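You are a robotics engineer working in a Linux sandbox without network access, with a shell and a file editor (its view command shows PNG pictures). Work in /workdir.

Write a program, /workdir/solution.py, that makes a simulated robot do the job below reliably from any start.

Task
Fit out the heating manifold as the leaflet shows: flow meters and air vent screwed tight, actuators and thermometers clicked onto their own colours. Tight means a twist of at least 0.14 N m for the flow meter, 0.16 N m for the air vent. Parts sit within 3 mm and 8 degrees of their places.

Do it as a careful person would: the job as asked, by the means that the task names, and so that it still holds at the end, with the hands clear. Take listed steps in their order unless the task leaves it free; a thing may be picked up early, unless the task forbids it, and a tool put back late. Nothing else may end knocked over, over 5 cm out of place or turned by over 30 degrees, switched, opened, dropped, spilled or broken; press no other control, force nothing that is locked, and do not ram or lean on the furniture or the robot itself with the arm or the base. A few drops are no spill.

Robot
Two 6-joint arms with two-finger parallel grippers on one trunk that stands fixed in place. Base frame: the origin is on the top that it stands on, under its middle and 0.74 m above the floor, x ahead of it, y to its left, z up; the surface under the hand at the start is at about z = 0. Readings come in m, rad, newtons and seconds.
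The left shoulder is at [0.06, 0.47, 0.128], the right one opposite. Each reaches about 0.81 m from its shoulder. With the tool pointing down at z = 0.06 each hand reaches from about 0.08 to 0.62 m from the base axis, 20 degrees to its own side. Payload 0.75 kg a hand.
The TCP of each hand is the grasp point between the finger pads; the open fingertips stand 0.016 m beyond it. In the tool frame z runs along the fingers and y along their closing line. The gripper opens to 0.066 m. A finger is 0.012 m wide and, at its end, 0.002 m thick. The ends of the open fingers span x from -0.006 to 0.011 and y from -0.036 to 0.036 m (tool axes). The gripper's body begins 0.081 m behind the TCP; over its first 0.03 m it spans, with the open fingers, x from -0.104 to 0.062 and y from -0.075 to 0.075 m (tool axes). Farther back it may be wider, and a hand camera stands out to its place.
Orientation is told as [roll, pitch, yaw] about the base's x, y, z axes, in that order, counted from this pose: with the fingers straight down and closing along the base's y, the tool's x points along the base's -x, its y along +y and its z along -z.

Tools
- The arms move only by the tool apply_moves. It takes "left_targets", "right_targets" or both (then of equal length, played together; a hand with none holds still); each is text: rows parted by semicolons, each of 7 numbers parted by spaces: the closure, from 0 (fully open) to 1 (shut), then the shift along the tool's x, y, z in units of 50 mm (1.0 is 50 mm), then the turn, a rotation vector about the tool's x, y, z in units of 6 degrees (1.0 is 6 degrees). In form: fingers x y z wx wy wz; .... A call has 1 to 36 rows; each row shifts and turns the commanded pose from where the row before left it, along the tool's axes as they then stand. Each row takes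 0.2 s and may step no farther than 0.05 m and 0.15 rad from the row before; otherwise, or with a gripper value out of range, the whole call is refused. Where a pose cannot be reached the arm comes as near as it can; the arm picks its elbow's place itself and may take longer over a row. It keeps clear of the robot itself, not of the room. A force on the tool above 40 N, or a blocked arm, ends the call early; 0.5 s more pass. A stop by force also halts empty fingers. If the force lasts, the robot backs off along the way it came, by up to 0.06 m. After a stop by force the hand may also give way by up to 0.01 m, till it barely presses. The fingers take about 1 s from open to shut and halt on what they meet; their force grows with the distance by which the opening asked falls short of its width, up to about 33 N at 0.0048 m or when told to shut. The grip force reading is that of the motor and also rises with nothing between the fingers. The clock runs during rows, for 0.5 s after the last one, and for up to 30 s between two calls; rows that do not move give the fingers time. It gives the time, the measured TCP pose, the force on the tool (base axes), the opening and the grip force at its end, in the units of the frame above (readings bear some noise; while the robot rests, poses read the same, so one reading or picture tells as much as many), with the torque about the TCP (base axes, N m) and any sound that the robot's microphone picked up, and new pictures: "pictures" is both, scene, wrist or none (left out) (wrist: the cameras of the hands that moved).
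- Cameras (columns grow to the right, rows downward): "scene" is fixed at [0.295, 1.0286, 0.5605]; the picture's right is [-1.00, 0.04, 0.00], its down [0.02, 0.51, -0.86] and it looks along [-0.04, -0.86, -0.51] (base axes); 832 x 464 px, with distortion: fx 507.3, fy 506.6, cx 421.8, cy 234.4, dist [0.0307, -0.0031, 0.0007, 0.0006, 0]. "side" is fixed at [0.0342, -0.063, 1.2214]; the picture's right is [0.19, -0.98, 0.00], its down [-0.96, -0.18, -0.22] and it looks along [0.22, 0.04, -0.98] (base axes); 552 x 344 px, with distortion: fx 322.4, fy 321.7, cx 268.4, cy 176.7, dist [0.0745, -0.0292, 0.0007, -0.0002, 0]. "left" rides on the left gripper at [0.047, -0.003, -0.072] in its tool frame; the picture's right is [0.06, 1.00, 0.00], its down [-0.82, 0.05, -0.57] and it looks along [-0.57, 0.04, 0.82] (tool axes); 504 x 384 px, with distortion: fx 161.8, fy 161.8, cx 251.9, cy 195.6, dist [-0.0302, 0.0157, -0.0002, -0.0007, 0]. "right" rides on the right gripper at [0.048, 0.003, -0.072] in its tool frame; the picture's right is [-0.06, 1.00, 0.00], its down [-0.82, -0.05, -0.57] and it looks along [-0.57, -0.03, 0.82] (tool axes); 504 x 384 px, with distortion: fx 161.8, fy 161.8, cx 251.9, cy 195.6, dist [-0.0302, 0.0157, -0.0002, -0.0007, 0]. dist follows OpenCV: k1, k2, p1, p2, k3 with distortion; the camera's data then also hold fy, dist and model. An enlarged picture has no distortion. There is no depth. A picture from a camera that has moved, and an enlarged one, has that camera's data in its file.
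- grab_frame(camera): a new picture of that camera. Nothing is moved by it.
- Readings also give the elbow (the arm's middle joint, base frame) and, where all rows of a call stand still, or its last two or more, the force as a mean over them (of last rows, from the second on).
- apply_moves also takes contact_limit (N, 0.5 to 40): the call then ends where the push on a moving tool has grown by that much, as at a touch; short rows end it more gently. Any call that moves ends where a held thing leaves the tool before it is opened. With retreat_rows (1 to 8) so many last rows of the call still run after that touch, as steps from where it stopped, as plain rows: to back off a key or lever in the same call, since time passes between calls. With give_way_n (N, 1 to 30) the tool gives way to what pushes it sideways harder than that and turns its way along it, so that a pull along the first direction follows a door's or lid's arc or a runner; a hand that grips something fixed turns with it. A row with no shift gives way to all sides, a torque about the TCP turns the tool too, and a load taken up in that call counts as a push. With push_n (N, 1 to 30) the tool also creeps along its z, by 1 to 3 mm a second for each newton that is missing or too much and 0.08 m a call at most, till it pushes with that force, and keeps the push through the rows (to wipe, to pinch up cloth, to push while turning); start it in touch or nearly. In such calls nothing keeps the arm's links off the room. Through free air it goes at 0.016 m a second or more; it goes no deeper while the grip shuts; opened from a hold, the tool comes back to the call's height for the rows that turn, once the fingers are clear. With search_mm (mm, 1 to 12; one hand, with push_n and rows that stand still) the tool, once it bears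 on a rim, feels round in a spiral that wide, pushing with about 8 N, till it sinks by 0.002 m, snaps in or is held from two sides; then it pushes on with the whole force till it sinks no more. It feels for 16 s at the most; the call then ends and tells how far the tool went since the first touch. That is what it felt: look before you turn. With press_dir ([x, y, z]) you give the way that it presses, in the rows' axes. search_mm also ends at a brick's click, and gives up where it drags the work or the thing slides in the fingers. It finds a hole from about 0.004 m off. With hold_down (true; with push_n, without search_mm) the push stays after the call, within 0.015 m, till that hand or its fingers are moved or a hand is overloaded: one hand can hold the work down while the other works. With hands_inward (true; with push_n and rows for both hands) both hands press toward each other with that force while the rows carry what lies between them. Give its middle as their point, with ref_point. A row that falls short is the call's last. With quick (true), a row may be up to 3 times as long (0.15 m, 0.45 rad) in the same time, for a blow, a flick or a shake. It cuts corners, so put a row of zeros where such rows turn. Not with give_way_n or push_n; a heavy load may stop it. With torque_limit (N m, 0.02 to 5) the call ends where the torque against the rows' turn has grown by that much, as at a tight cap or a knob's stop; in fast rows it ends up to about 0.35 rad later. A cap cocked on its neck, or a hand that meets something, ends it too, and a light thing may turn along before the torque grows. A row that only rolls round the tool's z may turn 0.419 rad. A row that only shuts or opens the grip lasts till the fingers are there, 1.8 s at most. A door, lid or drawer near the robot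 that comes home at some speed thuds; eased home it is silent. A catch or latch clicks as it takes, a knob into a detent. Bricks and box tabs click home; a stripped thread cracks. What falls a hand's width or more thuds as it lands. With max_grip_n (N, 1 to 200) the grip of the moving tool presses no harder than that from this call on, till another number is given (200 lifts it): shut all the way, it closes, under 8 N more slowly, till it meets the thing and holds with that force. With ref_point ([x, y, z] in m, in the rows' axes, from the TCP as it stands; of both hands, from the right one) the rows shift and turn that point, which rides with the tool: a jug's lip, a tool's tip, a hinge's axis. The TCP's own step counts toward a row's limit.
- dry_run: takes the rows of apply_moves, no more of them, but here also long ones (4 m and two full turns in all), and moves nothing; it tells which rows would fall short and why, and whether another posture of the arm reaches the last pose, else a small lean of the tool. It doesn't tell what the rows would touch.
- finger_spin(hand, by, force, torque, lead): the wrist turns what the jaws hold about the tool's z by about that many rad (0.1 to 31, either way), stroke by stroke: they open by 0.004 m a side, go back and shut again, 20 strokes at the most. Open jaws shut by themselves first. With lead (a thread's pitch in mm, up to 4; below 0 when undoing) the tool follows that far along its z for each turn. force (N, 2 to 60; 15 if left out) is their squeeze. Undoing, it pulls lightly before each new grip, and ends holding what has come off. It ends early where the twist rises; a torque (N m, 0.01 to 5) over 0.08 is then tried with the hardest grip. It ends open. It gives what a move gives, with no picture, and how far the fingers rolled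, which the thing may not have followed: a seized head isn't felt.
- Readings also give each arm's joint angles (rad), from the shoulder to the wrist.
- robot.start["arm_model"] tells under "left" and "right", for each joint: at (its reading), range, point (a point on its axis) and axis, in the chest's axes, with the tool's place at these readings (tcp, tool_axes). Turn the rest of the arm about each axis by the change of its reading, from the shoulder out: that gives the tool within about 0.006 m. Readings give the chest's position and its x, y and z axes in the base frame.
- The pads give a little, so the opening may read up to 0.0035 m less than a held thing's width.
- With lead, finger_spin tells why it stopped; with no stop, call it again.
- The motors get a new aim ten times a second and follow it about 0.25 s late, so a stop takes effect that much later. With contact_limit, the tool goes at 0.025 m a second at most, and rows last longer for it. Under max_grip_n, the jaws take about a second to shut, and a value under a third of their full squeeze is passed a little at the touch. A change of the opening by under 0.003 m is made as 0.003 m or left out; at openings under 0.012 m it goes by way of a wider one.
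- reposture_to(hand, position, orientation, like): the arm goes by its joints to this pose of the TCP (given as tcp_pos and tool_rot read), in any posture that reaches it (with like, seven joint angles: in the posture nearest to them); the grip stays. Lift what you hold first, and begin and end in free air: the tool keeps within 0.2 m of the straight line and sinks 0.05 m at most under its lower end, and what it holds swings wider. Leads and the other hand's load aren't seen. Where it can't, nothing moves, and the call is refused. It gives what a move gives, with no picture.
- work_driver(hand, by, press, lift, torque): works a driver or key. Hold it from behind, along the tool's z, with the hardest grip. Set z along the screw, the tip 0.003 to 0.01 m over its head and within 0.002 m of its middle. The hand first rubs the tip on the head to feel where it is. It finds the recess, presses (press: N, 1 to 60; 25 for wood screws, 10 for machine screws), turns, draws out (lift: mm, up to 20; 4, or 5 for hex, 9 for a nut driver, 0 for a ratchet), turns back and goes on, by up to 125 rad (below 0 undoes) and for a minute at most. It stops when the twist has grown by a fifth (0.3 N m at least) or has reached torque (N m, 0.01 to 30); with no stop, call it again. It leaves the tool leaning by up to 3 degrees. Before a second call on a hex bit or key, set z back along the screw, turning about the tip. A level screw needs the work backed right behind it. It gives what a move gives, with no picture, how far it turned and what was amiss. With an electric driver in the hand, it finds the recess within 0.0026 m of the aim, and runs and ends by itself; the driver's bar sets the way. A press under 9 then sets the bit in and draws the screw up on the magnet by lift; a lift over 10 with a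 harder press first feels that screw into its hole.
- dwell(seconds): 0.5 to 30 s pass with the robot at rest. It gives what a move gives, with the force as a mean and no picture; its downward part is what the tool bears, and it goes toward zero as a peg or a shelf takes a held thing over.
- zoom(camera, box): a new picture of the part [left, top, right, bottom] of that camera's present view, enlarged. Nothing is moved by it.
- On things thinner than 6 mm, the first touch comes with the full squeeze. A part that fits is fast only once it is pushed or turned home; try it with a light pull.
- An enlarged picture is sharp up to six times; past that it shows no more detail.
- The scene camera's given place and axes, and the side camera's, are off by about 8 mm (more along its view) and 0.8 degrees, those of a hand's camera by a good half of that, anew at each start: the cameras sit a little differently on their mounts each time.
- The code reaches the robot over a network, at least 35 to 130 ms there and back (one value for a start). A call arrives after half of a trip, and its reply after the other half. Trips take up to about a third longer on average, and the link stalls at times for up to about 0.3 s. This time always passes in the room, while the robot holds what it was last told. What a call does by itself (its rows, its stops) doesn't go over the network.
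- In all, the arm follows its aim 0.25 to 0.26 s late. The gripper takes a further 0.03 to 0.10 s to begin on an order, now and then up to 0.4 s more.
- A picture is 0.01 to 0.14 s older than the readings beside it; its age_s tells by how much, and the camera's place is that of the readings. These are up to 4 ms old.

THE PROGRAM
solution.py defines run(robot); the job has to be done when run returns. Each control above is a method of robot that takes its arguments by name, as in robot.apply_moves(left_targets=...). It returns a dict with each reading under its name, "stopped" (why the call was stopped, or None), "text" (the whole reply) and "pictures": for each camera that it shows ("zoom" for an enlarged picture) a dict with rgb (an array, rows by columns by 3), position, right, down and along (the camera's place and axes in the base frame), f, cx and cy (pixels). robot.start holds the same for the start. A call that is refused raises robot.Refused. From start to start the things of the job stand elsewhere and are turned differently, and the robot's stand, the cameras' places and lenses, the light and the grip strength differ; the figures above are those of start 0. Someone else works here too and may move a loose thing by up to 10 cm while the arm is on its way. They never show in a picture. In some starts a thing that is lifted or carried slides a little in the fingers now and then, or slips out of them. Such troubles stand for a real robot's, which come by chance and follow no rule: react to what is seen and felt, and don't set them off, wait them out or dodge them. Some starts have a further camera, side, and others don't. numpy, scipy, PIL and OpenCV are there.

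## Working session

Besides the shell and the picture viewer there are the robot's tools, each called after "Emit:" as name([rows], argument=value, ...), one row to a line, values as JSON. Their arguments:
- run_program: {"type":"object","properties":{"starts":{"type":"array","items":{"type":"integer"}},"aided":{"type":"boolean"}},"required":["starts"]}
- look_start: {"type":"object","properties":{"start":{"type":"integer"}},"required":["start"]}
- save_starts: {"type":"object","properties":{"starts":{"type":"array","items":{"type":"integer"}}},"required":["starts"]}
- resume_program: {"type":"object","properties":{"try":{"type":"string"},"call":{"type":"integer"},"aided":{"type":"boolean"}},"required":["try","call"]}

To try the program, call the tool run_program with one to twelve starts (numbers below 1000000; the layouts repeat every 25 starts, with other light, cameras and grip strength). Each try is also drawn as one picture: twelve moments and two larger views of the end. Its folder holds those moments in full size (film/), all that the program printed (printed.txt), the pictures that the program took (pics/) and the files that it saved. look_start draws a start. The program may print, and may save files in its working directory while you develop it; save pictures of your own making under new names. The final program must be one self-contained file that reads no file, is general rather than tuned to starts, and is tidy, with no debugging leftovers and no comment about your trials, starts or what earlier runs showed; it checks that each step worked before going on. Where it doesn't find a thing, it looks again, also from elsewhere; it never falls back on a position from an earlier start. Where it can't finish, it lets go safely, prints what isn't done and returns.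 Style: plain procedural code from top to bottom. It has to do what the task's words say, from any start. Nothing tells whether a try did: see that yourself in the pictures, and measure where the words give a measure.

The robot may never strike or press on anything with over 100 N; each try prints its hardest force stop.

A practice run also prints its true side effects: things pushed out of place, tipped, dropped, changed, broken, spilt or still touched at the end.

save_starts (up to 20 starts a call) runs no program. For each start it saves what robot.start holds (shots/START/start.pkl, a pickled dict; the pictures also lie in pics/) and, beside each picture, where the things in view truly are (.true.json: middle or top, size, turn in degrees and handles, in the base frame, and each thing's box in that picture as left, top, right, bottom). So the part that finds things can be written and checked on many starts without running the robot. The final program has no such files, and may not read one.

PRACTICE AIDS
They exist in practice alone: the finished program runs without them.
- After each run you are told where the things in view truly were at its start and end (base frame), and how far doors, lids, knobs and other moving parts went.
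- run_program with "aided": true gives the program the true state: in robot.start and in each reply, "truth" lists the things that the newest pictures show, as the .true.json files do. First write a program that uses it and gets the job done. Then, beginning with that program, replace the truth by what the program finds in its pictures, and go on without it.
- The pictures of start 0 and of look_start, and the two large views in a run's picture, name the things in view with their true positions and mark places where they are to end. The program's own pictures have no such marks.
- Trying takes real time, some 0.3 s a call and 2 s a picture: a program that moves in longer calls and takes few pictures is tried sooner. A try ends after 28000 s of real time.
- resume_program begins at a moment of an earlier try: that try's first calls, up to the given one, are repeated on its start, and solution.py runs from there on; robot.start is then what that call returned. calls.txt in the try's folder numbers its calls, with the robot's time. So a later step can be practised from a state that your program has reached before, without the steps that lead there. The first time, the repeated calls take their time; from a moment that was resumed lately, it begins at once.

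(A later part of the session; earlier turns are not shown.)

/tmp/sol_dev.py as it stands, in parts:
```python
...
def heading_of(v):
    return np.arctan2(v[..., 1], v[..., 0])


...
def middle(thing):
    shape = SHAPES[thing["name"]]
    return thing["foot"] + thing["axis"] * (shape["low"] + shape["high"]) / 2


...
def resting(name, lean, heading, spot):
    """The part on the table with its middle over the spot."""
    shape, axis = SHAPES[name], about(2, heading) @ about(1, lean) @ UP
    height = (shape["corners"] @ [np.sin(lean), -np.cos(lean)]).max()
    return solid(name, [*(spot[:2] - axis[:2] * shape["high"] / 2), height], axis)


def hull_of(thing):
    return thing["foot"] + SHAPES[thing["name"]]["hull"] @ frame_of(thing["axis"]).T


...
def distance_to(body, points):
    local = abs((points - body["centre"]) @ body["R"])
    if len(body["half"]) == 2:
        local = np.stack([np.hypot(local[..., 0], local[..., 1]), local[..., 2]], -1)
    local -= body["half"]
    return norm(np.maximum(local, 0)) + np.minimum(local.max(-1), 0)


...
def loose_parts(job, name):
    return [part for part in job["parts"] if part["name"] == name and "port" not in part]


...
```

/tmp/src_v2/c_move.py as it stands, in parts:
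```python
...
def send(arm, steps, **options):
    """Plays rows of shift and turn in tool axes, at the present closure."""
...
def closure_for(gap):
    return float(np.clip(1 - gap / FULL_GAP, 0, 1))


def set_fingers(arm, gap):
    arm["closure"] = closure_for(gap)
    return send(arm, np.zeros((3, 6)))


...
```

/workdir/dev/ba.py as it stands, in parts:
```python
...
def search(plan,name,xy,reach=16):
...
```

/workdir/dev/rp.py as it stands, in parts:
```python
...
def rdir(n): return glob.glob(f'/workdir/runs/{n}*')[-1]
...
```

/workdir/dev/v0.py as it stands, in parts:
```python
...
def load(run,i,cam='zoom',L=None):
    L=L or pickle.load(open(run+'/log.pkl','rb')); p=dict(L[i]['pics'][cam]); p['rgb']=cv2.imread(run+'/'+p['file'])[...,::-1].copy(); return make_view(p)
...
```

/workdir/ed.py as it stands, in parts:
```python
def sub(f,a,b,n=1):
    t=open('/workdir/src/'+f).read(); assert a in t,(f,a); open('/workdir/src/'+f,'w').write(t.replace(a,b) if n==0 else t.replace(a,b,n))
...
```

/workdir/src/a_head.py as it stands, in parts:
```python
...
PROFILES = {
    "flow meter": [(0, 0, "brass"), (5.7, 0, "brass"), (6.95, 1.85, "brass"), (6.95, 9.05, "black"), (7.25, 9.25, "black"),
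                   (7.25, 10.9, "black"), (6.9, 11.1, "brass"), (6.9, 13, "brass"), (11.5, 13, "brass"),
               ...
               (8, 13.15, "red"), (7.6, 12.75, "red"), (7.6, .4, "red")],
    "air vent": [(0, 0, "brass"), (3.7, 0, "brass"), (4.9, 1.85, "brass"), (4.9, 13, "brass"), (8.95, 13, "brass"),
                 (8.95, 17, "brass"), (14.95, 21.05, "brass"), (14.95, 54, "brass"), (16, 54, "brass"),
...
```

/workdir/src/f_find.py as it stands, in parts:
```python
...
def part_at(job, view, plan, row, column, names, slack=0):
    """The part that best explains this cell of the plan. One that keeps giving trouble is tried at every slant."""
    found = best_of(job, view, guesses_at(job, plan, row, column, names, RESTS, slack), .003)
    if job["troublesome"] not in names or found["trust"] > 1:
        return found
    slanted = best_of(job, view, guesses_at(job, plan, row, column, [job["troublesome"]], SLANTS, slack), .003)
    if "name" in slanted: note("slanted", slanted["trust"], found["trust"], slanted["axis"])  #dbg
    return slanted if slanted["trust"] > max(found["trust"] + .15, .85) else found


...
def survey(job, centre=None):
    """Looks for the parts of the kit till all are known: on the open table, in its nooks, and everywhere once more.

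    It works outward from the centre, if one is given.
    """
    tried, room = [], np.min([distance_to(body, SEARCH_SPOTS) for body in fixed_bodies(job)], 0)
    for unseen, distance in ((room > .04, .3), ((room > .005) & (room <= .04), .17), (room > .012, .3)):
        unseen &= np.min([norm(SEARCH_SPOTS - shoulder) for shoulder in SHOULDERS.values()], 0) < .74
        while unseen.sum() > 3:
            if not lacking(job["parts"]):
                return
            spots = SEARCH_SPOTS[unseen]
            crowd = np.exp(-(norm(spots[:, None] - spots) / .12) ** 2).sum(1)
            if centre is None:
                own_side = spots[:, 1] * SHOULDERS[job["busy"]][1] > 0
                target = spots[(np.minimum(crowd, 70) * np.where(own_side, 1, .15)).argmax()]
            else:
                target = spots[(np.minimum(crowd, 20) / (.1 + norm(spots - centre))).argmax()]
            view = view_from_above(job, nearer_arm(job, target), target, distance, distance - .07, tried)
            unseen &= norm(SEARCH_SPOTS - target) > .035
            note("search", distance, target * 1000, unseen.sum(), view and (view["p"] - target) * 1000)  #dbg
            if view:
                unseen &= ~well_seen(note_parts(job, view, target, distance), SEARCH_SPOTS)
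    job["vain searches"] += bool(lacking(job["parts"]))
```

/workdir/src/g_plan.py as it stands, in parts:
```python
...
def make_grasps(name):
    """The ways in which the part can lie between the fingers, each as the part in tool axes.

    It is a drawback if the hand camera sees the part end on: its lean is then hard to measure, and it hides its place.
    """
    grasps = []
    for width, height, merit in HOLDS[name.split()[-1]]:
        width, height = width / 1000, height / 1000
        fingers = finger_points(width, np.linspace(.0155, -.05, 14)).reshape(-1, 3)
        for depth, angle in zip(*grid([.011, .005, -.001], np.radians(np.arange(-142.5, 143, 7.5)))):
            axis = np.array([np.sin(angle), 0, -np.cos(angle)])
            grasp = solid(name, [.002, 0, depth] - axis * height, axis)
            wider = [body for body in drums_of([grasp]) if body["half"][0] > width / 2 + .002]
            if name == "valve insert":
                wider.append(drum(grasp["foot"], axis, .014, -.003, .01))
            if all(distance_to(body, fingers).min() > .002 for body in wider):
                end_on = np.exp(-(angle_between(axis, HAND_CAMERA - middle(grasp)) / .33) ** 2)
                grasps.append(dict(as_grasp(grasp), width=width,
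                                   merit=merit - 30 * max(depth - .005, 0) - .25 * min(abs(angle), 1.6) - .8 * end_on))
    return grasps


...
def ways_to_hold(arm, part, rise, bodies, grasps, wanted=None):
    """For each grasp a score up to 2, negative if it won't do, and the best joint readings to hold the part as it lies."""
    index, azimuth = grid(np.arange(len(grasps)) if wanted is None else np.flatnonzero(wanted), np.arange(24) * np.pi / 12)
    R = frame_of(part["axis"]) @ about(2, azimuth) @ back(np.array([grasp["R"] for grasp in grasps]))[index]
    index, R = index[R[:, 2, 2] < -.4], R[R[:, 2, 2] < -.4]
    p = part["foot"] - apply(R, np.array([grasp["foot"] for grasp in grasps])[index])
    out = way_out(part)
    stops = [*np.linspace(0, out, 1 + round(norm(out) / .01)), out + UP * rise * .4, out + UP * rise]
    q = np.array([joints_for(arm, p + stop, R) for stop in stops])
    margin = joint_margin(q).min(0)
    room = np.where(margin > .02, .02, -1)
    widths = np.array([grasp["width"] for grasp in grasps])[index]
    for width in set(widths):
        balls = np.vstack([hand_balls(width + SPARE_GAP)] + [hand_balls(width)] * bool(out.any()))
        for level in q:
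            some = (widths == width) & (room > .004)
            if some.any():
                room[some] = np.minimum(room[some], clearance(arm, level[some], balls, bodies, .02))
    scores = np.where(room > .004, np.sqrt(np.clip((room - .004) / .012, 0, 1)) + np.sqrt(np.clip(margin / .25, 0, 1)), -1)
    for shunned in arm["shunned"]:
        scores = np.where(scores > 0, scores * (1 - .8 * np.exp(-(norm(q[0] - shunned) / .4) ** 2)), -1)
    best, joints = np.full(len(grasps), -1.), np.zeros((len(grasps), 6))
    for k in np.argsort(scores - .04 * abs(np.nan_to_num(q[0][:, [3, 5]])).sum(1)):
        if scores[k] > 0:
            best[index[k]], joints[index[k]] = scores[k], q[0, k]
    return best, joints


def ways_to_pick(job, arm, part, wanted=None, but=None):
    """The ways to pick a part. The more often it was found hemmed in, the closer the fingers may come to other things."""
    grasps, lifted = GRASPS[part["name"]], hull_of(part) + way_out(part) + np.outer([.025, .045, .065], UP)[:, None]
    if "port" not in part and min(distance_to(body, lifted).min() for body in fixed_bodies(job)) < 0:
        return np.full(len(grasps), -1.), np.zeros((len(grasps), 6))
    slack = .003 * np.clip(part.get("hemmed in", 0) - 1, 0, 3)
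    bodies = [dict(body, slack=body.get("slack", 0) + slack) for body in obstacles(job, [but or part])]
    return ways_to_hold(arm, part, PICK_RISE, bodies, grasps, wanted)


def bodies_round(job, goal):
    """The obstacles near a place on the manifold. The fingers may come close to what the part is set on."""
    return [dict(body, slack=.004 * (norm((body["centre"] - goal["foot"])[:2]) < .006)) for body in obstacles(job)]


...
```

```bash
cd /workdir && cat src/c_move.py
```

```text
# ---------------------------------------------------------------- moving

def clicked(reply):
    sounds = [line for line in reply.get("text", "").splitlines() if line.startswith("heard")]
    return any("snap" in sound or "click" in sound for sound in sounds)


def take_readings(arm, reply):
    """Notes the arm's state from a reply. Unless it presses, the motors' aim is within the joints' play."""
    side = arm["side"]
    R = Rotation.from_euler("xyz", reply[side + "_tool_rot"]).as_matrix() @ TOOL_DOWN
    q = inverse(np.array(reply[side + "_tcp_pos"]) - SHOULDERS[side], R)
    read = np.delete(reply[side + "_joint angles"], 2) * (LEFT_SIGNS if side == "left" else 1)
    arm["q"] = q if abs(q - read).max() < .02 else read
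    arm["gap"] = reply[side + "_finger_gap"]
    arm["reply"] = reply
    arm["clicks"] += clicked(reply)
    if reply.get("stopped") or arm["aim"] is None:
        arm["aim"] = arm["q"]
    elif not arm["pressing"]:
        arm["aim"] = np.clip(arm["aim"], arm["q"] - JOINT_PLAY, arm["q"] + JOINT_PLAY)
    return reply


def make_arm(robot, side):
    """An arm with its camera as it is told to be mounted."""
    arm = dict(robot=robot, side=side, errors=np.zeros(18), sightings=[], shunned=[], closure=0., held=None, aim=None,
               pressing=False, clicks=0, gain=1.)
    take_readings(arm, robot.start)
    picture = robot.start["pictures"].get(side) or robot.grab_frame(camera=side)["pictures"][side]
    p, R = tool_pose(arm)
    axes = Rotation.from_matrix(np.column_stack([picture["right"], picture["down"], picture["along"]])).as_matrix()
    arm["mount"] = R.T @ (picture["position"] - p), R.T @ axes
    arm["lens"] = dict(f=picture["f"], centre=np.array([picture["cx"], picture["cy"]]),
                       size=np.array(picture["rgb"].shape[1::-1]))
    return arm


def send(arm, steps, **options):
    """Plays rows of shift and turn in tool axes, at the present closure."""
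    rows = np.column_stack([np.full(len(steps), arm["closure"]), steps / np.repeat([.05, np.radians(6)], 3)])
    for first in range(0, len(rows), 36):
        text = "; ".join(" ".join(f"{value:.5f}" for value in row) for row in rows[first:first + 36])
        reply = arm["robot"].apply_moves(**{arm["side"] + "_targets": text}, **options)
        if reply["stopped"]:
            break
    return take_readings(arm, reply)


def steer(arm, aims, pace=1., rest=2, **options):
    """Takes the motors' aim through these joint readings."""
    steps = []
    for a, b in zip([arm["aim"], *aims], aims):
        for count in range(1, 200):
            p, R = forward(np.linspace(a, b, count + 1))[2:]
            leg = np.hstack([apply(back(R[:-1]), p[1:] - p[:-1]), turn_of(back(R[:-1]) @ R[1:])])
            if norm(leg[:, :3]).max() < .045 * pace and norm(leg[:, 3:]).max() < .14 * pace:
                break
        steps += list(leg)
    arm["aim"] = aims[-1]
    return send(arm, np.vstack([steps, np.zeros((rest, 6))]), **options)


def follow(arm, path, **options):
    """Moves freely through these joint readings, leading each joint by its play."""
    start = arm["q"]
    legs = np.diff([start, *path], axis=0)
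    leads = np.clip(legs / .0015, -1, 1) * JOINT_PLAY
    arm["pressing"] = False
    reply = steer(arm, path + leads, **options)
    if not reply["stopped"]:
        dragged = ((arm["q"] - start) * np.sign(legs[-1]) > .002) | (abs(legs[-1]) > .03)
        arm["aim"] = np.where(dragged, arm["q"] + leads[-1], arm["aim"])
    return reply


def press(arm, q, point, forces, pace=.1):
    """Aims beyond the joint readings q, so that this point of the tool presses with these forces in turn."""
    p, R = tool_pose(arm, q + np.vstack([np.zeros(6), np.eye(6) * 1e-6]))
    spots = p + R @ point
    levers = (spots[1:] - spots[0]) / 1e-6
    arm["pressing"] = True
    return steer(arm, q + np.reshape(forces, (-1, 3)) @ levers.T / JOINT_STIFFNESS, pace)


def ease(arm):
    """Stops pressing."""
    steer(arm, [arm["q"]], pace=.3, rest=1)
    arm["pressing"] = False


def line_to(arm, p, R, start=None):
    """Joint readings along the straight line of the TCP to p, R."""
    p0, R0 = tool_pose(arm, start)
    spin = turn_of(R @ R0.T)
    shares = np.linspace(0, 1, 2 + int(norm(p - p0) / .012 + norm(spin) / .12))[1:, None]
    return joints_for(arm, p0 + shares * (p - p0), turn(shares * spin) @ R0)


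def slide(arm, p, R, **options):
    """Moves the tool straight to p, R."""
    path = line_to(arm, p, R)
    if joint_margin(path).min() < -.06 or abs(np.diff([arm["q"], *path], axis=0)).max() > .6:
        raise Trouble("a straight move is out of reach")
    return follow(arm, path, **options)


def closure_for(gap):
    return float(np.clip(1 - gap / FULL_GAP, 0, 1))


def set_fingers(arm, gap):
    arm["closure"] = closure_for(gap)
    return send(arm, np.zeros((3, 6)))


def risen(arm, q, height):
    """Joint readings with the TCP raised to this height, the tool leaning outward where it has to."""
    p, R = tool_pose(arm, q)
    outward = unit((p - SHOULDERS[arm["side"]]) * [1, 1, 0])
    lean, inward = grid(np.arange(0, 1.3, .1), [0, .04, .08, .14])
    spots = np.append(p[:2], max(p[2], height)) - inward[:, None] * outward
    ways = joints_for(arm, spots, turn(lean[:, None] * np.cross(outward, UP)) @ R)
    cost = lean + inward * 8 + 9 * (joint_margin(ways) < 0) + 9 * (np.nan_to_num(abs(ways - q).max(1), nan=9) > 1.5)
    return ways[cost.argmin()] if cost.min() < 9 else q


def leeway(arm, way, balls, bodies):
    """By how much a way through these joint readings has more room than wanted. Near its ends less will do."""
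    counts = 2 + (abs(np.diff(way, axis=0)) * [125, 125, 125, 50, 50, 30]).max(1).astype(int)
    samples = np.vstack([np.linspace(a, b, count) for a, b, count in zip(way, way[1:], counts)])
    from_ends = np.array([abs(samples - end).max(1) for end in (way[0], way[-1])]).T
    some = (from_ends.min(1) < .12) | (np.arange(len(samples)) % 5 == 0)
    room = clearance(arm, samples[some], balls, bodies)
    return (room - np.minimum((room[[0, -1]] - .003 + from_ends[some] * .06).min(1), .025)).min()


def find_way(job, arm, goal):
    """A way to the goal that keeps clear of all that is known, and its leeway. If need be, a plain way is bent."""
    bodies, balls = obstacles(job), hand_balls(max(arm["gap"], FULL_GAP * (1 - arm["closure"])), arm["held"])
    plain, chance = [(0, 0), (.13, 0), (.2, 0), (.27, 0), (.33, 0), (.27, .5), (.33, 1)], np.random.default_rng(0)
    best, most = None, -np.inf
    for k in range(200):
        if k < len(plain):
            height, home = plain[k]
            first, last = risen(arm, arm["q"], height), risen(arm, goal, height)
            between = (first + last) / 2
            between[1:5] += home * (PARKED - between)[1:5]
            way = np.array([arm["q"], first, between, last, goal])
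        else:
            way, bent = best.copy(), chance.random(3) < .5
            way[1:4][bent] = np.clip(way[1:4][bent] + chance.normal(0, .1, 6), JOINT_LOW + .03, JOINT_HIGH - .03)
        spare = leeway(arm, way, balls, bodies) if k < len(plain) or joint_margin(way[1:4]).min() > -.06 else -1
        if spare > most:
            best, most = way, spare
        if most >= (0 if k < len(plain) - 1 else -.005):
            break
    return best, most


def travel(job, arm, goal, rest=2):
    """Takes the arm to these joint readings, slowly if the way is tight."""
    if joint_margin(goal) < -.06:
        raise Trouble("a pose is out of reach")
    way, spare = find_way(job, arm, goal)
    if spare < -.018:
        arm["shunned"].append(goal)
        raise Trouble("no clear way")
    path = [b for a, b in zip(way, way[1:]) if abs(b - a).max() > 1e-4] or [goal]
    reply = follow(arm, path, pace=.4 if spare < -.005 else .7 if arm["held"] else 1, rest=rest)
    if reply["stopped"]:
        arm["shunned"].append(goal)
        raise Trouble(f"the arm was stopped on its way: {reply['stopped']}")
    if abs(arm["q"] - goal).max() > .03:
        follow(arm, [goal], rest=rest)


def is_parked(arm):
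    return abs(arm["q"] - PARKED).max() < .1


def take_turn(job, arm):
    """Parks the other arm, so that this one has the table to itself."""
    job["busy"] = arm["side"]
    for other in job["arms"]:
        if other is not arm and not is_parked(other):
            travel(job, other, PARKED, rest=0)
```

```bash
cd /workdir && cat > /tmp/t1.py <<'E'
job=pickle.load(open(rdir('043_start84')+'/job_286.pkl','rb'))
job.setdefault('vain searches',0); job.setdefault('troublesome',None)
part0=loose_parts(job,'flow meter')[0]
job['parts']=[p for p in job['parts'] if p is not part0]
import inspect as I, re
src=open('/workdir/src/g_plan.py').read()
f=re.search(r'def ways_to_hold.*?\n\n\n',src,re.S).group(0)
c,Rm=job['manifold']
print(Rm.T@(middle(part0)-c)*1000)
def variant(n,spare):
    global SPARE_GAP
    SPARE_GAP=spare
    exec(f.replace('np.arange(24) * np.pi / 12',f'np.arange({n}) * 2*np.pi / {n}'),globals())
for name,lean in (('flow meter',98),('air vent',88),('blue actuator',90),('valve insert',78)):
  for sgn in (1,-1):
    for n,spare in ((24,.014),(48,.014),(48,.007),(96,.006)):
        variant(n,spare)
        out=[]
        for d in (.025,.03,.035,.04,.045,.05,.06,.07,.08):
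            part=resting(name,np.radians(lean),heading_of(Rm[:,1]),c+Rm@[sgn*(.055+d),0,0])
            part['hemmed in']=2
            out.append(max(ways_to_pick(job,a,part)[0].max() for a in job['arms']))
        print(name,sgn,n,spare,np.round(out,1))
E
./rx /tmp/t1.py
```

```text
[ 96.74 -11.43 -80.01]
flow meter 1 24 0.014 [-1.  -1.  -1.  -1.  -1.  -1.   1.3  1.4  1.4]
flow meter 1 48 0.014 [-1.  -1.  -1.  -1.  -1.  -1.   1.3  1.4  1.6]
flow meter 1 48 0.007 [-1.  -1.  -1.  -1.   1.1  1.2  1.4  1.5  1.6]
flow meter 1 96 0.006 [-1.  -1.  -1.   0.6  1.2  1.3  1.4  1.5  1.6]
flow meter -1 24 0.014 [-1.  -1.  -1.  -1.   1.2  1.4  1.5  1.6  1.8]
flow meter -1 48 0.014 [-1.  -1.  -1.   1.2  1.3  1.4  1.6  1.7  1.8]
flow meter -1 48 0.007 [-1.  -1.   1.3  1.4  1.5  1.5  1.7  1.7  1.8]
flow meter -1 96 0.006 [-1.  -1.   1.3  1.4  1.5  1.6  1.7  1.8  1.8]
air vent 1 24 0.014 [-1.  -1.  -1.  -1.  -1.  -1.   1.5  1.6  1.5]
air vent 1 48 0.014 [-1.  -1.  -1.  -1.  -1.  -1.   1.5  1.6  1.7]
air vent 1 48 0.007 [-1.  -1.  -1.  -1.   1.1  1.4  1.5  1.6  1.7]
air vent 1 96 0.006 [-1.  -1.  -1.  -1.   1.2  1.4  1.5  1.6  1.7]
air vent -1 24 0.014 [-1.  -1.  -1.  -1.  -1.  -1.   1.7  1.7  1.8]
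air vent -1 48 0.014 [-1.  -1.  -1.  -1.   1.1  1.4  1.7  1.8  1.8]
air vent -1 48 0.007 [-1.  -1.  -1.   1.2  1.5  1.6  1.7  1.8  1.8]
air vent -1 96 0.006 [-1.  -1.  -1.   1.3  1.6  1.6  1.8  1.9  1.9]
blue actuator 1 24 0.014 [-1.  -1.  -1.  -1.  -1.  -1.   1.1  1.7  1.7]
blue actuator 1 48 0.014 [-1.  -1.  -1.  -1.  -1.  -1.   1.5  1.7  1.9]
blue actuator 1 48 0.007 [-1.  -1.  -1.  -1.  -1.   1.3  1.6  1.8  1.9]
blue actuator 1 96 0.006 [-1.  -1.  -1.  -1.   1.1  1.4  1.7  1.8  1.9]
blue actuator -1 24 0.014 [-1.  -1.  -1.  -1.  -1.   1.4  1.5  1.8  1.9]
blue actuator -1 48 0.014 [-1.  -1.  -1.  -1.  -1.   1.4  1.6  1.8  2. ]
blue actuator -1 48 0.007 [-1.  -1.  -1.  -1.   1.4  1.6  1.7  1.9  2. ]
blue actuator -1 96 0.006 [-1.  -1.  -1.  -1.   1.5  1.6  1.8  1.9  2. ]
valve insert 1 24 0.014 [-1.  -1.  -1.  -1.  -1.  -1.   1.2  1.3  1.3]
valve insert 1 48 0.014 [-1.  -1.  -1.  -1.  -1.  -1.   1.2  1.3  1.5]
valve insert 1 48 0.007 [-1.  -1.  -1.  -1.   0.4 -1.   1.3  1.4  1.5]
valve insert 1 96 0.006 [-1.  -1.  -1.  -1.   1.   1.   1.3  1.4  1.5]
valve insert -1 24 0.014 [-1.  -1.  -1.  -1.  -1.   1.4  1.4  1.5  1.7]
valve insert -1 48 0.014 [-1.  -1.  -1.  -1.   1.2  1.4  1.6  1.6  1.7]
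valve insert -1 48 0.007 [-1.  -1.  -1.   1.3  1.4  1.5  1.6  1.6  1.7]
valve insert -1 96 0.006 [-1.  -1.   1.2  1.4  1.5  1.5  1.6  1.7  1.7]
```

```bash
cd /workdir && for f in $(grep -l "dragged" runs/*/out.txt); do echo $f; grep -E "dragged|\] drag [0-9]" -A6 $f | grep -E "dragged|=====|again.*(meter|vent|actuator|insert|thermo)" | cut -c1-170 | sed -E 's/  +/ /g' | head -14; done 2>&1 | head -70
```

```text
runs/039_start14/out.txt
[304] again flow meter 1.036 [ 0.72 279. 0.57 0. 0.21] [ 0.01 -0.15 1.25]
[309] dragged [79.54 9.44 -5.63] [79.32 10.44 0. ] [-9.0, 6.3, -1.1]
[312] again flow meter -0.489 [ 0.04 281. -0.84 0. 0.53] [ 0.85 0.18 -0.26]
[312] ===== flow meter 3 t 642.500 
[312] ===== flow meter 3 t 642.500 no flow meter is found
runs/039_start16/out.txt
[265] again blue thermometer -1.000 [0. 0. 0. 0. 0.] [0. 0. 0.]
[265] again flow meter 1.160 [ 0.84 205. 0.65 0. -0.1 ] [-0.24 -0.15 1.12]
[271] dragged [-116.63 0.78 -2.75] [-120. 0. 0.] [4.9, -9.1, -2.7]
[274] again blue thermometer 1.090 [ 0.9 19. 0.81 0.81 0.31] [ 0.84 0.68 -0.06]
[274] again flow meter -0.517 [ 0.03 146. -0.82 0. 0.58] [-0.91 3.53 -0. ]
[274] ===== flow meter 3 t 561.300 
runs/039_start17/out.txt
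[251] again flow meter 1.165 [ 0.72 286. 0.79 0. 0.53] [0.44 0.44 1.76]
[256] dragged [117.6 -5.14 -0.33] [120. 0. 0.] [-10.6, 4.1, 4.4]
[259] again flow meter 1.125 [ 0.67 267. 0.8 0. 0.82] [-0.3 -1.37 0.36]
runs/039_start18/out.txt
[295] again flow meter 1.006 [ 0.65 268. 0.65 0. 0.3 ] [-0.18 -2.51 0.74]
[300] dragged [76.94 0.55 -3.58] [80. 0. 0.] [-8.2, 4.4, 0.5]
[303] again flow meter 1.068 [ 0.68 269. 0.69 0. 0.73] [-21.32 -12.9 0.23]
[303] ===== flow meter 3 t 597.800 
runs/039_start21/out.txt
[339] again valve insert -1.000 [0. 0. 0. 0. 0.] [0. 0. 0.]
[339] again blue thermometer -1.000 [0. 0. 0. 0. 0.] [0. 0. 0.]
[339] again flow meter 1.162 [ 0.75 249. 0.73 0. 0.23] [-0.44 0.2 1.51]
[345] dragged [82.53 -2.19 2.67] [80. 0. 0.] [-4.5, 1.4, 8.3]
[348] again blue thermometer -1.000 [0. 0. 0. 0. 0.] [0. 0. 0.]
[348] again flow meter 1.145 [ 0.72 269. 0.76 0. 0.76] [-3.66 -6.46 -0.2 ]
[348] ===== flow meter 3 t 728.700 
runs/040_start39/out.txt
[295] again flow meter 0.936 [ 0.66 274. 0.5 0. 0.2 ] [-0.18 -0.06 0.61]
[301] dragged [79.16 10.73 -5.84] [79.32 10.44 0. ] [-7.8, 6.2, 0.7]
[304] again flow meter -0.486 [ 0.04 272. -0.82 0. 0.65] [ 0.6 -0.63 -0.06]
[304] ===== flow meter 3 t 643.800 
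[304] ===== flow meter 3 t 643.800 no flow meter is found
runs/040_start41/out.txt
[634] again blue thermometer -1.000 [0. 0. 0. 0. 0.] [0. 0. 0.]
[634] again flow meter 1.111 [ 0.8 231. 0.64 0. -0.12] [-0.35 -0.81 2.63]
[640] dragged [-118.42 0.13 -2.39] [-120. 0. 0.] [4.7, -9.6, -3.3]
[643] again blue thermometer 1.092 [ 0.9 18. 0.83 0.83 0.44] [ 0.69 0.08 -0.01]
[643] again flow meter -0.509 [ 0.04 137. -0.82 0. 0.77] [ 0.52 3.82 -0.11]
[643] ===== flow meter 3 t 1477.900 
[643] ===== flow meter 3 t 1477.900 no flow meter is found
runs/040_start42/out.txt
[275] again flow meter 1.058 [ 0.72 283. 0.62 0. 0.41] [ 0.22 -0.14 0.61]
[282] dragged [119.96 1.46 -6.29] [120. 0. 0.] [-9.3, 3.9, 1.2]
[285] again flow meter -0.486 [ 0.04 282. -0.82 0. 0.77] [0.36 0.61 0.18]
[285] ===== flow meter 3 t 594.000 
[297] again flow meter 1.084 [ 0.71 285. 0.66 0. 0.3 ] [ 0.56 -0.08 0.82]
[304] dragged [116.92 -5.97 -0.06] [120. 0. 0.] [-10.6, 3.8, 5.8]
[307] again flow meter 1.138 [ 0.71 282. 0.76 0. 0.82] [-0.28 3.58 0.09]
runs/040_start43/out.txt
[285] again flow meter 1.150 [ 0.76 263. 0.69 0. 0.14] [ 0.27 -0.18 1.52]
[290] dragged [77.23 -3.41 -0.35] [80. 0. 0.] [-9.1, 4.1, 4.2]
[293] again flow meter 1.206 [ 0.76 265. 0.79 0. 0.79] [ 0.38 -4.85 -0.17]
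[293] ===== flow meter 3 t 574.200 
runs/040_start46/out.txt
[235] again blue actuator -1.000 [0. 0. 0. 0. 0.] [0. 0. 0.]
[235] again valve insert -1.000 [0. 0. 0. 0. 0.] [0. 0. 0.]
[235] again blue thermometer -1.000 [0. 0. 0. 0. 0.] [0. 0. 0.]
[235] again flow meter 1.173 [ 0.78 233. 0.71 0. 0.43] [-0.21 0.52 1.29]
[241] dragged [80.47 -0.85 -3.02] [80. 0. 0.] [-8.3, 1.4, -0.5]
[244] again blue thermometer -1.000 [0. 0. 0. 0. 0.] [0. 0. 0.]
[244] again flow meter -0.499 [ 0.02 247. -0.82 0. 0.74] [ 0.38 -0.79 0.28]
[244] ===== flow meter 3 t 518.800 
[251] again flow meter 1.137 [ 0.71 174. 0.78 0. 0.59] [ 0.24 -0.15 0.54]
[256] dragged [51.04 20.43 -4.16] [50.81 21.05 0. ] [-7.9, -0.3, 1.2]
[259] again flow meter 0.191 [ 0.17 225. 0.09 0. 0.22] [-25.95 -18.49 -0.53]
[259] ===== flow meter 3 t 554.200 
```

```bash
cd /workdir && for f in $(grep -l "dragged" runs/*/out.txt); do d=$(dirname $f); n=$(grep -m1 -E "\] drag " $f | sed -E 's/^\[([0-9]+)\].*/\1/'); echo $d $n $(ls $d/job_$n.pkl 2>/dev/null) $(grep -c dragged $f); done; df -h /workdir | tail -1
```

```text
runs/039_start14 302 runs/039_start14/job_302.pkl 1
runs/039_start16 263 runs/039_start16/job_263.pkl 1
runs/039_start17 249 runs/039_start17/job_249.pkl 1
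runs/039_start18 293 runs/039_start18/job_293.pkl 1
runs/039_start21 337 runs/039_start21/job_337.pkl 1
runs/040_start39 293 runs/040_start39/job_293.pkl 1
runs/040_start41 631 runs/040_start41/job_631.pkl 1
runs/040_start42 273 runs/040_start42/job_273.pkl 2
runs/040_start43 283 runs/040_start43/job_283.pkl 1
runs/040_start46 233 runs/040_start46/job_233.pkl 2
runs/043_start77 264 runs/043_start77/job_264.pkl 1
runs/043_start79 251 runs/043_start79/job_251.pkl 1
runs/043_start84 286 runs/043_start84/job_286.pkl 6
/dev/vda        252G  9.3G   72G  12% /
```

```bash
cd /workdir && cat > /tmp/t1.py <<'E'
import re
src=open('/workdir/src/g_plan.py').read()
f=re.search(r'def ways_to_hold.*?\n\n\n',src,re.S).group(0)
def variant(n,spare):
    global SPARE_GAP
    SPARE_GAP=spare
    exec(f.replace('np.arange(24) * np.pi / 12',f'np.arange({n}) * 2*np.pi / {n}'),globals())
for r,n in (('039_start14',302),('039_start16',263),('039_start17',249),('039_start18',293),('039_start21',337),('043_start77',264),('043_start79',251)):
    job=pickle.load(open(rdir(r)+f'/job_{n}.pkl','rb'))
    job.setdefault('vain searches',0); job.setdefault('troublesome',None)
    part=loose_parts(job,'flow meter')[0]
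    print(r,np.round(middle(part)*1000),np.round(part['axis'],2))
    for k,rack in job['racks'].items():
        d=distance_to(rack,hull_of(part)).min()
        if d<.05: print('   rack',k,round(d*1000,1),np.round(rack['R'].T@(part['foot']+part['axis']*.02-rack['centre'])*1000),np.round(rack['R'].T@part['axis'],2),rack['half']*1000)
    for n,spare in ((24,.014),(48,.008),(48,.006)):
        variant(n,spare)
        out=[]
        for h in (0,2,3,4):
            part['hemmed in']=h
            out.append(max(ways_to_pick(job,a,part)[0].max() for a in job['arms']))
        print('   ',n,spare,np.round(out,1))
E
./rx /tmp/t1.py
```

```text
039_start14 [340. 156.  11.] [ 1.   -0.   -0.07]
   rack 0 6.1 [  44. -128.   12.] [ 1.   -0.   -0.07] [ 60. 109.  21.]
    24 0.014 [-1.   1.4  1.5  1.6]
    48 0.008 [1.4 1.5 1.5 1.6]
    48 0.006 [1.4 1.5 1.5 1.6]
039_start16 [281. 112.  11.] [-0.96  0.27 -0.12]
   rack 0 2.0 [ -30. -125.   12.] [-0.96  0.27 -0.12] [ 60. 109.  21.]
    24 0.014 [-1. -1. -1. -1.]
    48 0.008 [-1.  -1.  -1.   1.4]
    48 0.006 [-1.  -1.  -1.   1.4]
039_start17 [330. 214.   9.] [-0.99  0.01 -0.12]
   rack 0 2.4 [  25. -124.   11.] [-0.99  0.01 -0.12] [ 60. 109.  21.]
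    24 0.014 [-1.  -1.   1.1  1.4]
    48 0.008 [-1.  -1.   1.4  1.6]
    48 0.006 [-1.   1.3  1.5  1.6]
039_start18 [368. 211.  11.] [-0.95  0.29 -0.12]
   rack 0 -1.6 [  54. -127.   13.] [-0.95  0.29 -0.12] [ 60. 109.  21.]
    24 0.014 [-1.  -1.  -1.   1.3]
    48 0.008 [-1.  -1.  -1.   1.3]
    48 0.006 [-1.  -1.  -1.   1.4]
039_start21 [365. 300.  11.] [ 0.88 -0.46 -0.09]
   rack 0 1.4 [  31. -125.   12.] [ 0.89 -0.44 -0.09] [ 60. 109.  21.]
    24 0.014 [-1.  -1.  -1.   1.1]
    48 0.008 [-1.  -1.   1.   1.4]
    48 0.006 [-1.  -1.   1.2  1.5]
043_start77 [386. 162.  11.] [ 0.99 -0.   -0.12]
   rack 0 0.9 [  40. -123.   13.] [ 0.99 -0.   -0.12] [ 60. 109.  21.]
    24 0.014 [-1.   1.3  1.5  1.6]
    48 0.008 [1.2 1.5 1.5 1.6]
    48 0.006 [1.3 1.5 1.5 1.6]
043_start79 [433. 370.  11.] [-0.27 -0.95 -0.12]
   rack 0 3.2 [84. 60. 12.] [-0.3  -0.95 -0.12] [ 60. 109.  21.]
    24 0.014 [-1.   1.3  1.5  1.6]
    48 0.008 [1.3 1.5 1.6 1.8]
    48 0.006 [1.4 1.6 1.7 1.8]
```

```bash
cd /workdir && for f in $(grep -l "dragged" runs/*/out.txt | grep -v start84); do echo $f; grep -E "\] drag [0-9]|dragged|found flow meter|  -> .*" $f | sed -E 's/  +/ /g' | awk '/\] drag [0-9]/{on=1} on{print} /->/{on=0}' | cut -c1-150; done 2>&1 | head -70; sed -n '/^def note_parts/,/^def /p' src/f_find.py
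```

```text
runs/039_start14/out.txt
[302] drag 2.517 [array([0.08, 0.01, 0. ])]
[309] dragged [79.54 9.44 -5.63] [79.32 10.44 0. ] [-9.0, 6.3, -1.1]
[317] found flow meter 0.951 [ 0.58 96. 0.74 0. 0.43] [346.6 161.79 11.09] [ 1. -0.03 -0.08]
[317] -> 1.463 left [346.6 161.79 11.09] direct 0.014 [45.3 0. 36. ] -60.000 [0. 0. 1.] [ 335.02 -134.2 79.63]
runs/039_start16/out.txt
[263] drag 2.554 [array([-0.12, 0. , 0. ])]
[265] found flow meter 0.294 [ 0.19 268. 0.23 0. -0.03] [280.47 99.69 11.81] [-0.97 -0.23 -0.12]
[271] dragged [-116.63 0.78 -2.75] [-120. 0. 0.] [4.9, -9.1, -2.7]
[274] found flow meter 0.937 [ 0.52 133. 0.79 0. 0.25] [233.89 106.95 9.72] [-0.99 0.13 0.02]
[274] found flow meter 0.937 [ 0.52 133. 0.79 0. 0.25] [233.89 106.95 9.72] [-0.99 0.13 0.02]
[274] -> 1.366 left [233.89 106.95 9.72] staging 0.014 [40.64 0. 21.35] -75.000 [ 0.5 -0.85 -0.14] [ 82.61 149.52 16.18]
runs/039_start17/out.txt
[249] drag 2.478 [array([0.12, 0. , 0. ])]
[256] dragged [117.6 -5.14 -0.33] [120. 0. 0.] [-10.6, 4.1, 4.4]
[259] -> 1.678 left [447.63 207.8 11.52] staging 0.025 [22.42 0. 8.31] -97.500 [-0.69 0.71 -0.14] [143.85 95.4 16.18]
runs/039_start18/out.txt
[293] drag 2.562 [array([0.08, 0. , 0. ])]
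[300] dragged [76.94 0.55 -3.58] [80. 0. 0.] [-8.2, 4.4, 0.5]
[303] -> 1.668 left [423.37 196.04 12.04] staging 0.025 [-17.9 0. 5.67] 105.000 [-0.73 0.67 -0.14] [165.16 96.74 16.18]
runs/039_start21/out.txt
[337] drag 2.511 [array([0.08, 0. , 0. ])]
[345] dragged [82.53 -2.19 2.67] [80. 0. 0.] [-4.5, 1.4, 8.3]
[348] -> 2.275 left [443.11 291.13 12.2 ] direct 0.025 [19.84 0. 21.3 ] -60.000 [0. 0. 1.] [372.64 16.38 79.59]
runs/040_start39/out.txt
[293] drag 2.586 [array([0.08, 0.01, 0. ])]
[301] dragged [79.16 10.73 -5.84] [79.32 10.44 0. ] [-7.8, 6.2, 0.7]
[309] found flow meter 0.763 [ 0.47 100. 0.62 0. 0.45] [349.01 162.81 10.77] [ 0.99 0. -0.1 ]
[309] -> 1.261 left [349.01 162.81 10.77] direct 0.014 [45.3 0. 36. ] -60.000 [0. 0. 1.] [ 334.79 -130.48 79.62]
runs/040_start41/out.txt
[631] drag 2.426 [array([-0.12, 0. , 0. ])]
[640] dragged [-118.42 0.13 -2.39] [-120. 0. 0.] [4.7, -9.6, -3.3]
[648] found flow meter 0.962 [ 0.65 93. 0.76 0. -0.2 ] [263.08 101.69 11.06] [-0.93 0.34 -0.1 ]
[648] -> 1.043 left [263.08 101.69 11.06] staging 0.014 [45.3 0. 36. ] -60.000 [-0.09 -0.99 -0.14] [123.25 194.11 16.18]
runs/040_start42/out.txt
[273] drag 2.558 [array([0.12, 0. , 0. ])]
[275] found flow meter 0.575 [ 0.37 323. 0.39 0. 0.46] [322.29 217.86 29.22] [-0.99 -0.01 -0.1 ]
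[282] dragged [119.96 1.46 -6.29] [120. 0. 0.] [-9.3, 3.9, 1.2]
[290] found flow meter 0.717 [ 0.37 100. 0.69 0. 0.51] [342.82 214.44 11.3 ] [-1. -0.02 -0.1 ]
[292] found flow meter 0.632 [ 0.35 170. 0.54 0. 0.14] [344.95 217.76 11.27] [-0.94 0.27 -0.19]
[295] drag 2.480 [array([0.12, 0. , 0. ])]
[304] dragged [116.92 -5.97 -0.06] [120. 0. 0.] [-10.6, 3.8, 5.8]
[307] -> 1.678 left [460.22 210.16 11.02] staging 0.025 [22.42 0. 8.31] -97.500 [-0.69 0.71 -0.14] [143.85 95.4 16.18]
runs/040_start43/out.txt
[283] drag 2.503 [array([0.08, 0. , 0. ])]
[290] dragged [77.23 -3.41 -0.35] [80. 0. 0.] [-9.1, 4.1, 4.2]
[293] -> 1.666 left [445.7 199.81 11.65] staging 0.025 [22.42 0. 8.31] -97.500 [-0.73 0.67 -0.14] [165.16 96.74 16.18]
runs/040_start46/out.txt
[233] drag 2.557 [array([0.08, 0. , 0. ])]
[241] dragged [80.47 -0.85 -3.02] [80. 0. 0.] [-8.3, 1.4, -0.5]
[244] found flow meter 1.161 [ 0.75 230. 0.74 0. 0.57] [399.27 278.45 11.96] [ 0.64 -0.75 -0.14]
[249] drag 2.675 [array([0.05, 0.02, 0. ])]
[256] dragged [51.04 20.43 -4.16] [50.81 21.05 0. ] [-7.9, -0.3, 1.2]
[259] found flow meter 1.194 [ 0.79 198. 0.74 0. 0.48] [413.85 275.95 11.7 ] [ 0.45 -0.88 -0.13]
[259] -> 0.984 left [413.85 275.95 11.7 ] staging 0.014 [38.96 0. 26.31] -67.500 [-0.38 -0.91 -0.14] [453.25 491.6 16.18]
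runs/043_start77/out.txt
[264] drag 2.347 [array([0.06, 0. , 0. ])]
[272] dragged [54.79 -0.54 -4.14] [55. 0. 0.] [-9.6, 4.9, -0.4]
[275] found flow meter 1.196 [ 0.8 185. 0.73 0. 0.75] [387.41 157.22 12. ] [ 0.99 -0.03 -0.12]
[275] -> 0.784 left [387.41 157.22 12. ] direct 0.014 [45.3 0. 36. ] -60.000 [0. 0. 1.] [ 382.21 -129.95 80.6 ]
runs/043_start79/out.txt
[251] drag 3.060 [array([0.03, 0. , 0. ])]
[259] dragged [30.12 -6.92 2.83] [29.74 3.92 0. ] [-8.9, -1.5, 7.1]
[262] -> 1.519 left [450.72 366.57 12.25] direct 0.025 [-12.57 0. 25.57] 45.000 [0. 0. 1.] [384.28 -79.28 79.94]
def note_parts(job, view, centre, half, aim=None):
    """Brings the list of loose parts up to date with what the view shows round the centre."""
    view = without_fixtures(job, view)
    plan = plan_view(job, view, centre, half, SEARCH_LEVEL)
    borne_out, lure = review_parts(job, view, plan, aim), lure_of(plan)
    x, y = np.meshgrid(*(plan["corner"][:, None] + np.arange(len(lure)) * CELL))
    pixels = project(view, np.dstack([x, y, np.full(lure.shape, SEARCH_LEVEL)]))
    for _ in range(20):
        taken = np.uint8(depth_map(dict(view, masked=0 * view["masked"]), job["parts"]) < 9)
        lure *= sample(cv2.dilate(taken, np.ones((9, 9), np.uint8)), pixels) == 0
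        row, column = np.unravel_index(lure.argmax(), lure.shape)
        if lure[row, column] < .45:
            break
        cv2.circle(lure, (int(column), int(row)), 8, 0, -1)
        names = lacking([part for part in job["parts"] if "port" in part])
        found = part_at(job, view, plan, row, column, names)
        if "name" in found: note("found", found["name"], found["trust"], np.array(found["info"]), middle(found) * 1000, found["axis"])  #dbg
        if found["trust"] > .65 and all(found["trust"] > rival["trust"] for rival in borne_out if overlap(rival, found)):
            job["parts"] = [part for part in job["parts"] if "port" in part or not overlap(part, found)] + [found]
            borne_out.append(found)
    show(view, job["parts"], "parts")  #dbg
    return view


def look_again(job, part, margin):
```

```bash
cd /workdir && cat > /tmp/t1.py <<'E'
import re
src=open('/workdir/src/g_plan.py').read()
f=re.search(r'def ways_to_hold.*?\n\n\n',src,re.S).group(0)
g=re.search(r'def make_grasps.*?\n\n\n',src,re.S).group(0)
def variant(n,spare,depths='[.011, .005, -.001]'):
    global SPARE_GAP,GRASPS
    SPARE_GAP=spare
    exec(f.replace('np.arange(24) * np.pi / 12',f'np.arange({n}) * 2*np.pi / {n}'),globals())
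    exec(g.replace('[.011, .005, -.001]',depths),globals())
    GRASPS={'flow meter':make_grasps('flow meter')}
for r,n in (('039_start14',302),('039_start16',263),('039_start17',249),('039_start18',293),('039_start21',337),('043_start77',264),('043_start79',251),('043_start84',286)):
    job=pickle.load(open(rdir(r)+f'/job_{n}.pkl','rb'))
    job.setdefault('vain searches',0); job.setdefault('troublesome',None)
    part=loose_parts(job,'flow meter')[0]
    print(r,np.round(middle(part)*1000),np.round(part['axis'],2))
    for v in ((48,.004),(48,.004,'[.014]'),(48,.004,'[.0165]'),(48,.002,'[.019]')):
        variant(*v)
        out=[]
        for h in (0,2,3):
            part['hemmed in']=h
            s=np.max([ways_to_pick(job,a,part)[0] for a in job['arms']],0); w=np.array([x['width'] for x in GRASPS['flow meter']])
            out.append('%.1f(%d/%d)'%(s.max(),((s>0)&(w>.02)).sum(),((s>0)&(w<.02)).sum()))
        print('   ',v,*out)
E
./rx /tmp/t1.py
```

```text
039_start14 [340. 156.  11.] [ 1.   -0.   -0.07]
    (48, 0.004) 1.4(0/16) 1.5(0/27) 1.5(0/37)
    (48, 0.004, '[.014]') 1.6(0/18) 1.6(0/32) 1.7(7/38)
    (48, 0.004, '[.0165]') 1.7(0/21) 1.8(0/36) 1.8(14/40)
    (48, 0.002, '[.019]') 1.8(0/28) 1.9(0/41) 1.9(25/41)
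039_start16 [281. 112.  11.] [-0.96  0.27 -0.12]
    (48, 0.004) -1.0(0/0) -1.0(0/0) -1.0(0/0)
    (48, 0.004, '[.014]') -1.0(0/0) -1.0(0/0) 1.3(1/8)
    (48, 0.004, '[.0165]') -1.0(0/0) -1.0(0/0) 1.4(6/13)
    (48, 0.002, '[.019]') -1.0(0/0) 1.3(0/4) 1.6(14/33)
039_start17 [330. 214.   9.] [-0.99  0.01 -0.12]
    (48, 0.004) -1.0(0/0) 1.4(0/2) 1.5(0/6)
    (48, 0.004, '[.014]') -1.0(0/0) 1.5(0/4) 1.6(1/10)
    (48, 0.004, '[.0165]') 1.1(0/2) 1.5(0/4) 1.7(3/17)
    (48, 0.002, '[.019]') 1.3(0/4) 1.6(2/14) 1.8(5/24)
039_start18 [368. 211.  11.] [-0.95  0.29 -0.12]
    (48, 0.004) -1.0(0/0) -1.0(0/0) 1.1(1/0)
    (48, 0.004, '[.014]') -1.0(0/0) -1.0(0/0) 1.3(4/2)
    (48, 0.004, '[.0165]') -1.0(0/0) 1.2(2/0) 1.5(7/6)
    (48, 0.002, '[.019]') 0.6(1/0) 1.3(5/0) 1.5(13/18)
039_start21 [365. 300.  11.] [ 0.88 -0.46 -0.09]
    (48, 0.004) -1.0(0/0) -1.0(0/0) 1.3(1/6)
    (48, 0.004, '[.014]') -1.0(0/0) 1.3(0/5) 1.5(5/26)
    (48, 0.004, '[.0165]') 1.2(0/1) 1.5(1/12) 1.6(7/34)
    (48, 0.002, '[.019]') 1.4(0/5) 1.6(3/24) 1.7(7/36)
043_start77 [386. 162.  11.] [ 0.99 -0.   -0.12]
    (48, 0.004) 1.3(0/7) 1.5(0/12) 1.5(0/30)
    (48, 0.004, '[.014]') 1.5(0/10) 1.6(0/14) 1.7(0/33)
    (48, 0.004, '[.0165]') 1.6(0/11) 1.7(0/21) 1.8(1/36)
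    (48, 0.002, '[.019]') 1.7(0/14) 1.8(0/28) 1.9(12/38)
043_start79 [433. 370.  11.] [-0.27 -0.95 -0.12]
    (48, 0.004) 1.4(21/4) 1.6(30/16) 1.7(48/24)
    (48, 0.004, '[.014]') 1.6(25/22) 1.7(25/29) 1.8(25/31)
    (48, 0.004, '[.0165]') 1.7(25/29) 1.8(25/32) 1.9(26/33)
    (48, 0.002, '[.019]') 1.8(25/33) 1.9(25/34) 2.0(26/34)
043_start84 [426.  -4.  13.] [-0.02  0.99 -0.13]
    (48, 0.004) 1.2(1/6) 1.2(6/9) 1.4(10/11)
    (48, 0.004, '[.014]') 1.4(4/11) 1.5(10/15) 1.6(12/16)
    (48, 0.004, '[.0165]') 1.4(6/12) 1.6(11/15) 1.7(14/15)
    (48, 0.002, '[.019]') 1.5(9/14) 1.7(14/15) 1.8(15/16)
```

```bash
cd /workdir && cp -r src keep/src_v3 && cat ed.py && grep -n "set_fingers\|max_grip" src/*.py && cat > /tmp/e.py <<'E'
from ed import *
sub('src/c_move.py','''def set_fingers(arm, gap):
    arm["closure"] = closure_for(gap)
    return send(arm, np.zeros((3, 6)))''','''def set_fingers(arm, gap, force=200):
    arm["closure"] = closure_for(gap)
    return send(arm, np.zeros((3, 6)), max_grip_n=force)''')
E
echo
```

```text
def sub(f,a,b,n=1):
    t=open('/workdir/src/'+f).read(); assert a in t,(f,a); open('/workdir/src/'+f,'w').write(t.replace(a,b) if n==0 else t.replace(a,b,n))
def fn(f,name,text):
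    """replaces a whole top-level function"""
    import re
    t=open('/workdir/src/'+f).read(); i=t.index('def '+name+'(') if t.startswith('def '+name+'(') else t.index('\ndef '+name+'(')+1
    m=re.search(r'\n\n\n(?=\S)|\n*\Z',t[i:]); j=i+m.start()
    open('/workdir/src/'+f,'w').write(t[:i]+text.strip('\n')+t[j:])
src/c_move.py:112:def set_fingers(arm, gap):
src/h_handle.py:97:    set_fingers(arm, 0)
src/h_handle.py:182:    set_fingers(arm, arm["held"]["width"] + SPARE_GAP)
src/j_job.py:10:        set_fingers(arm, arm["gap"] + .01)
```

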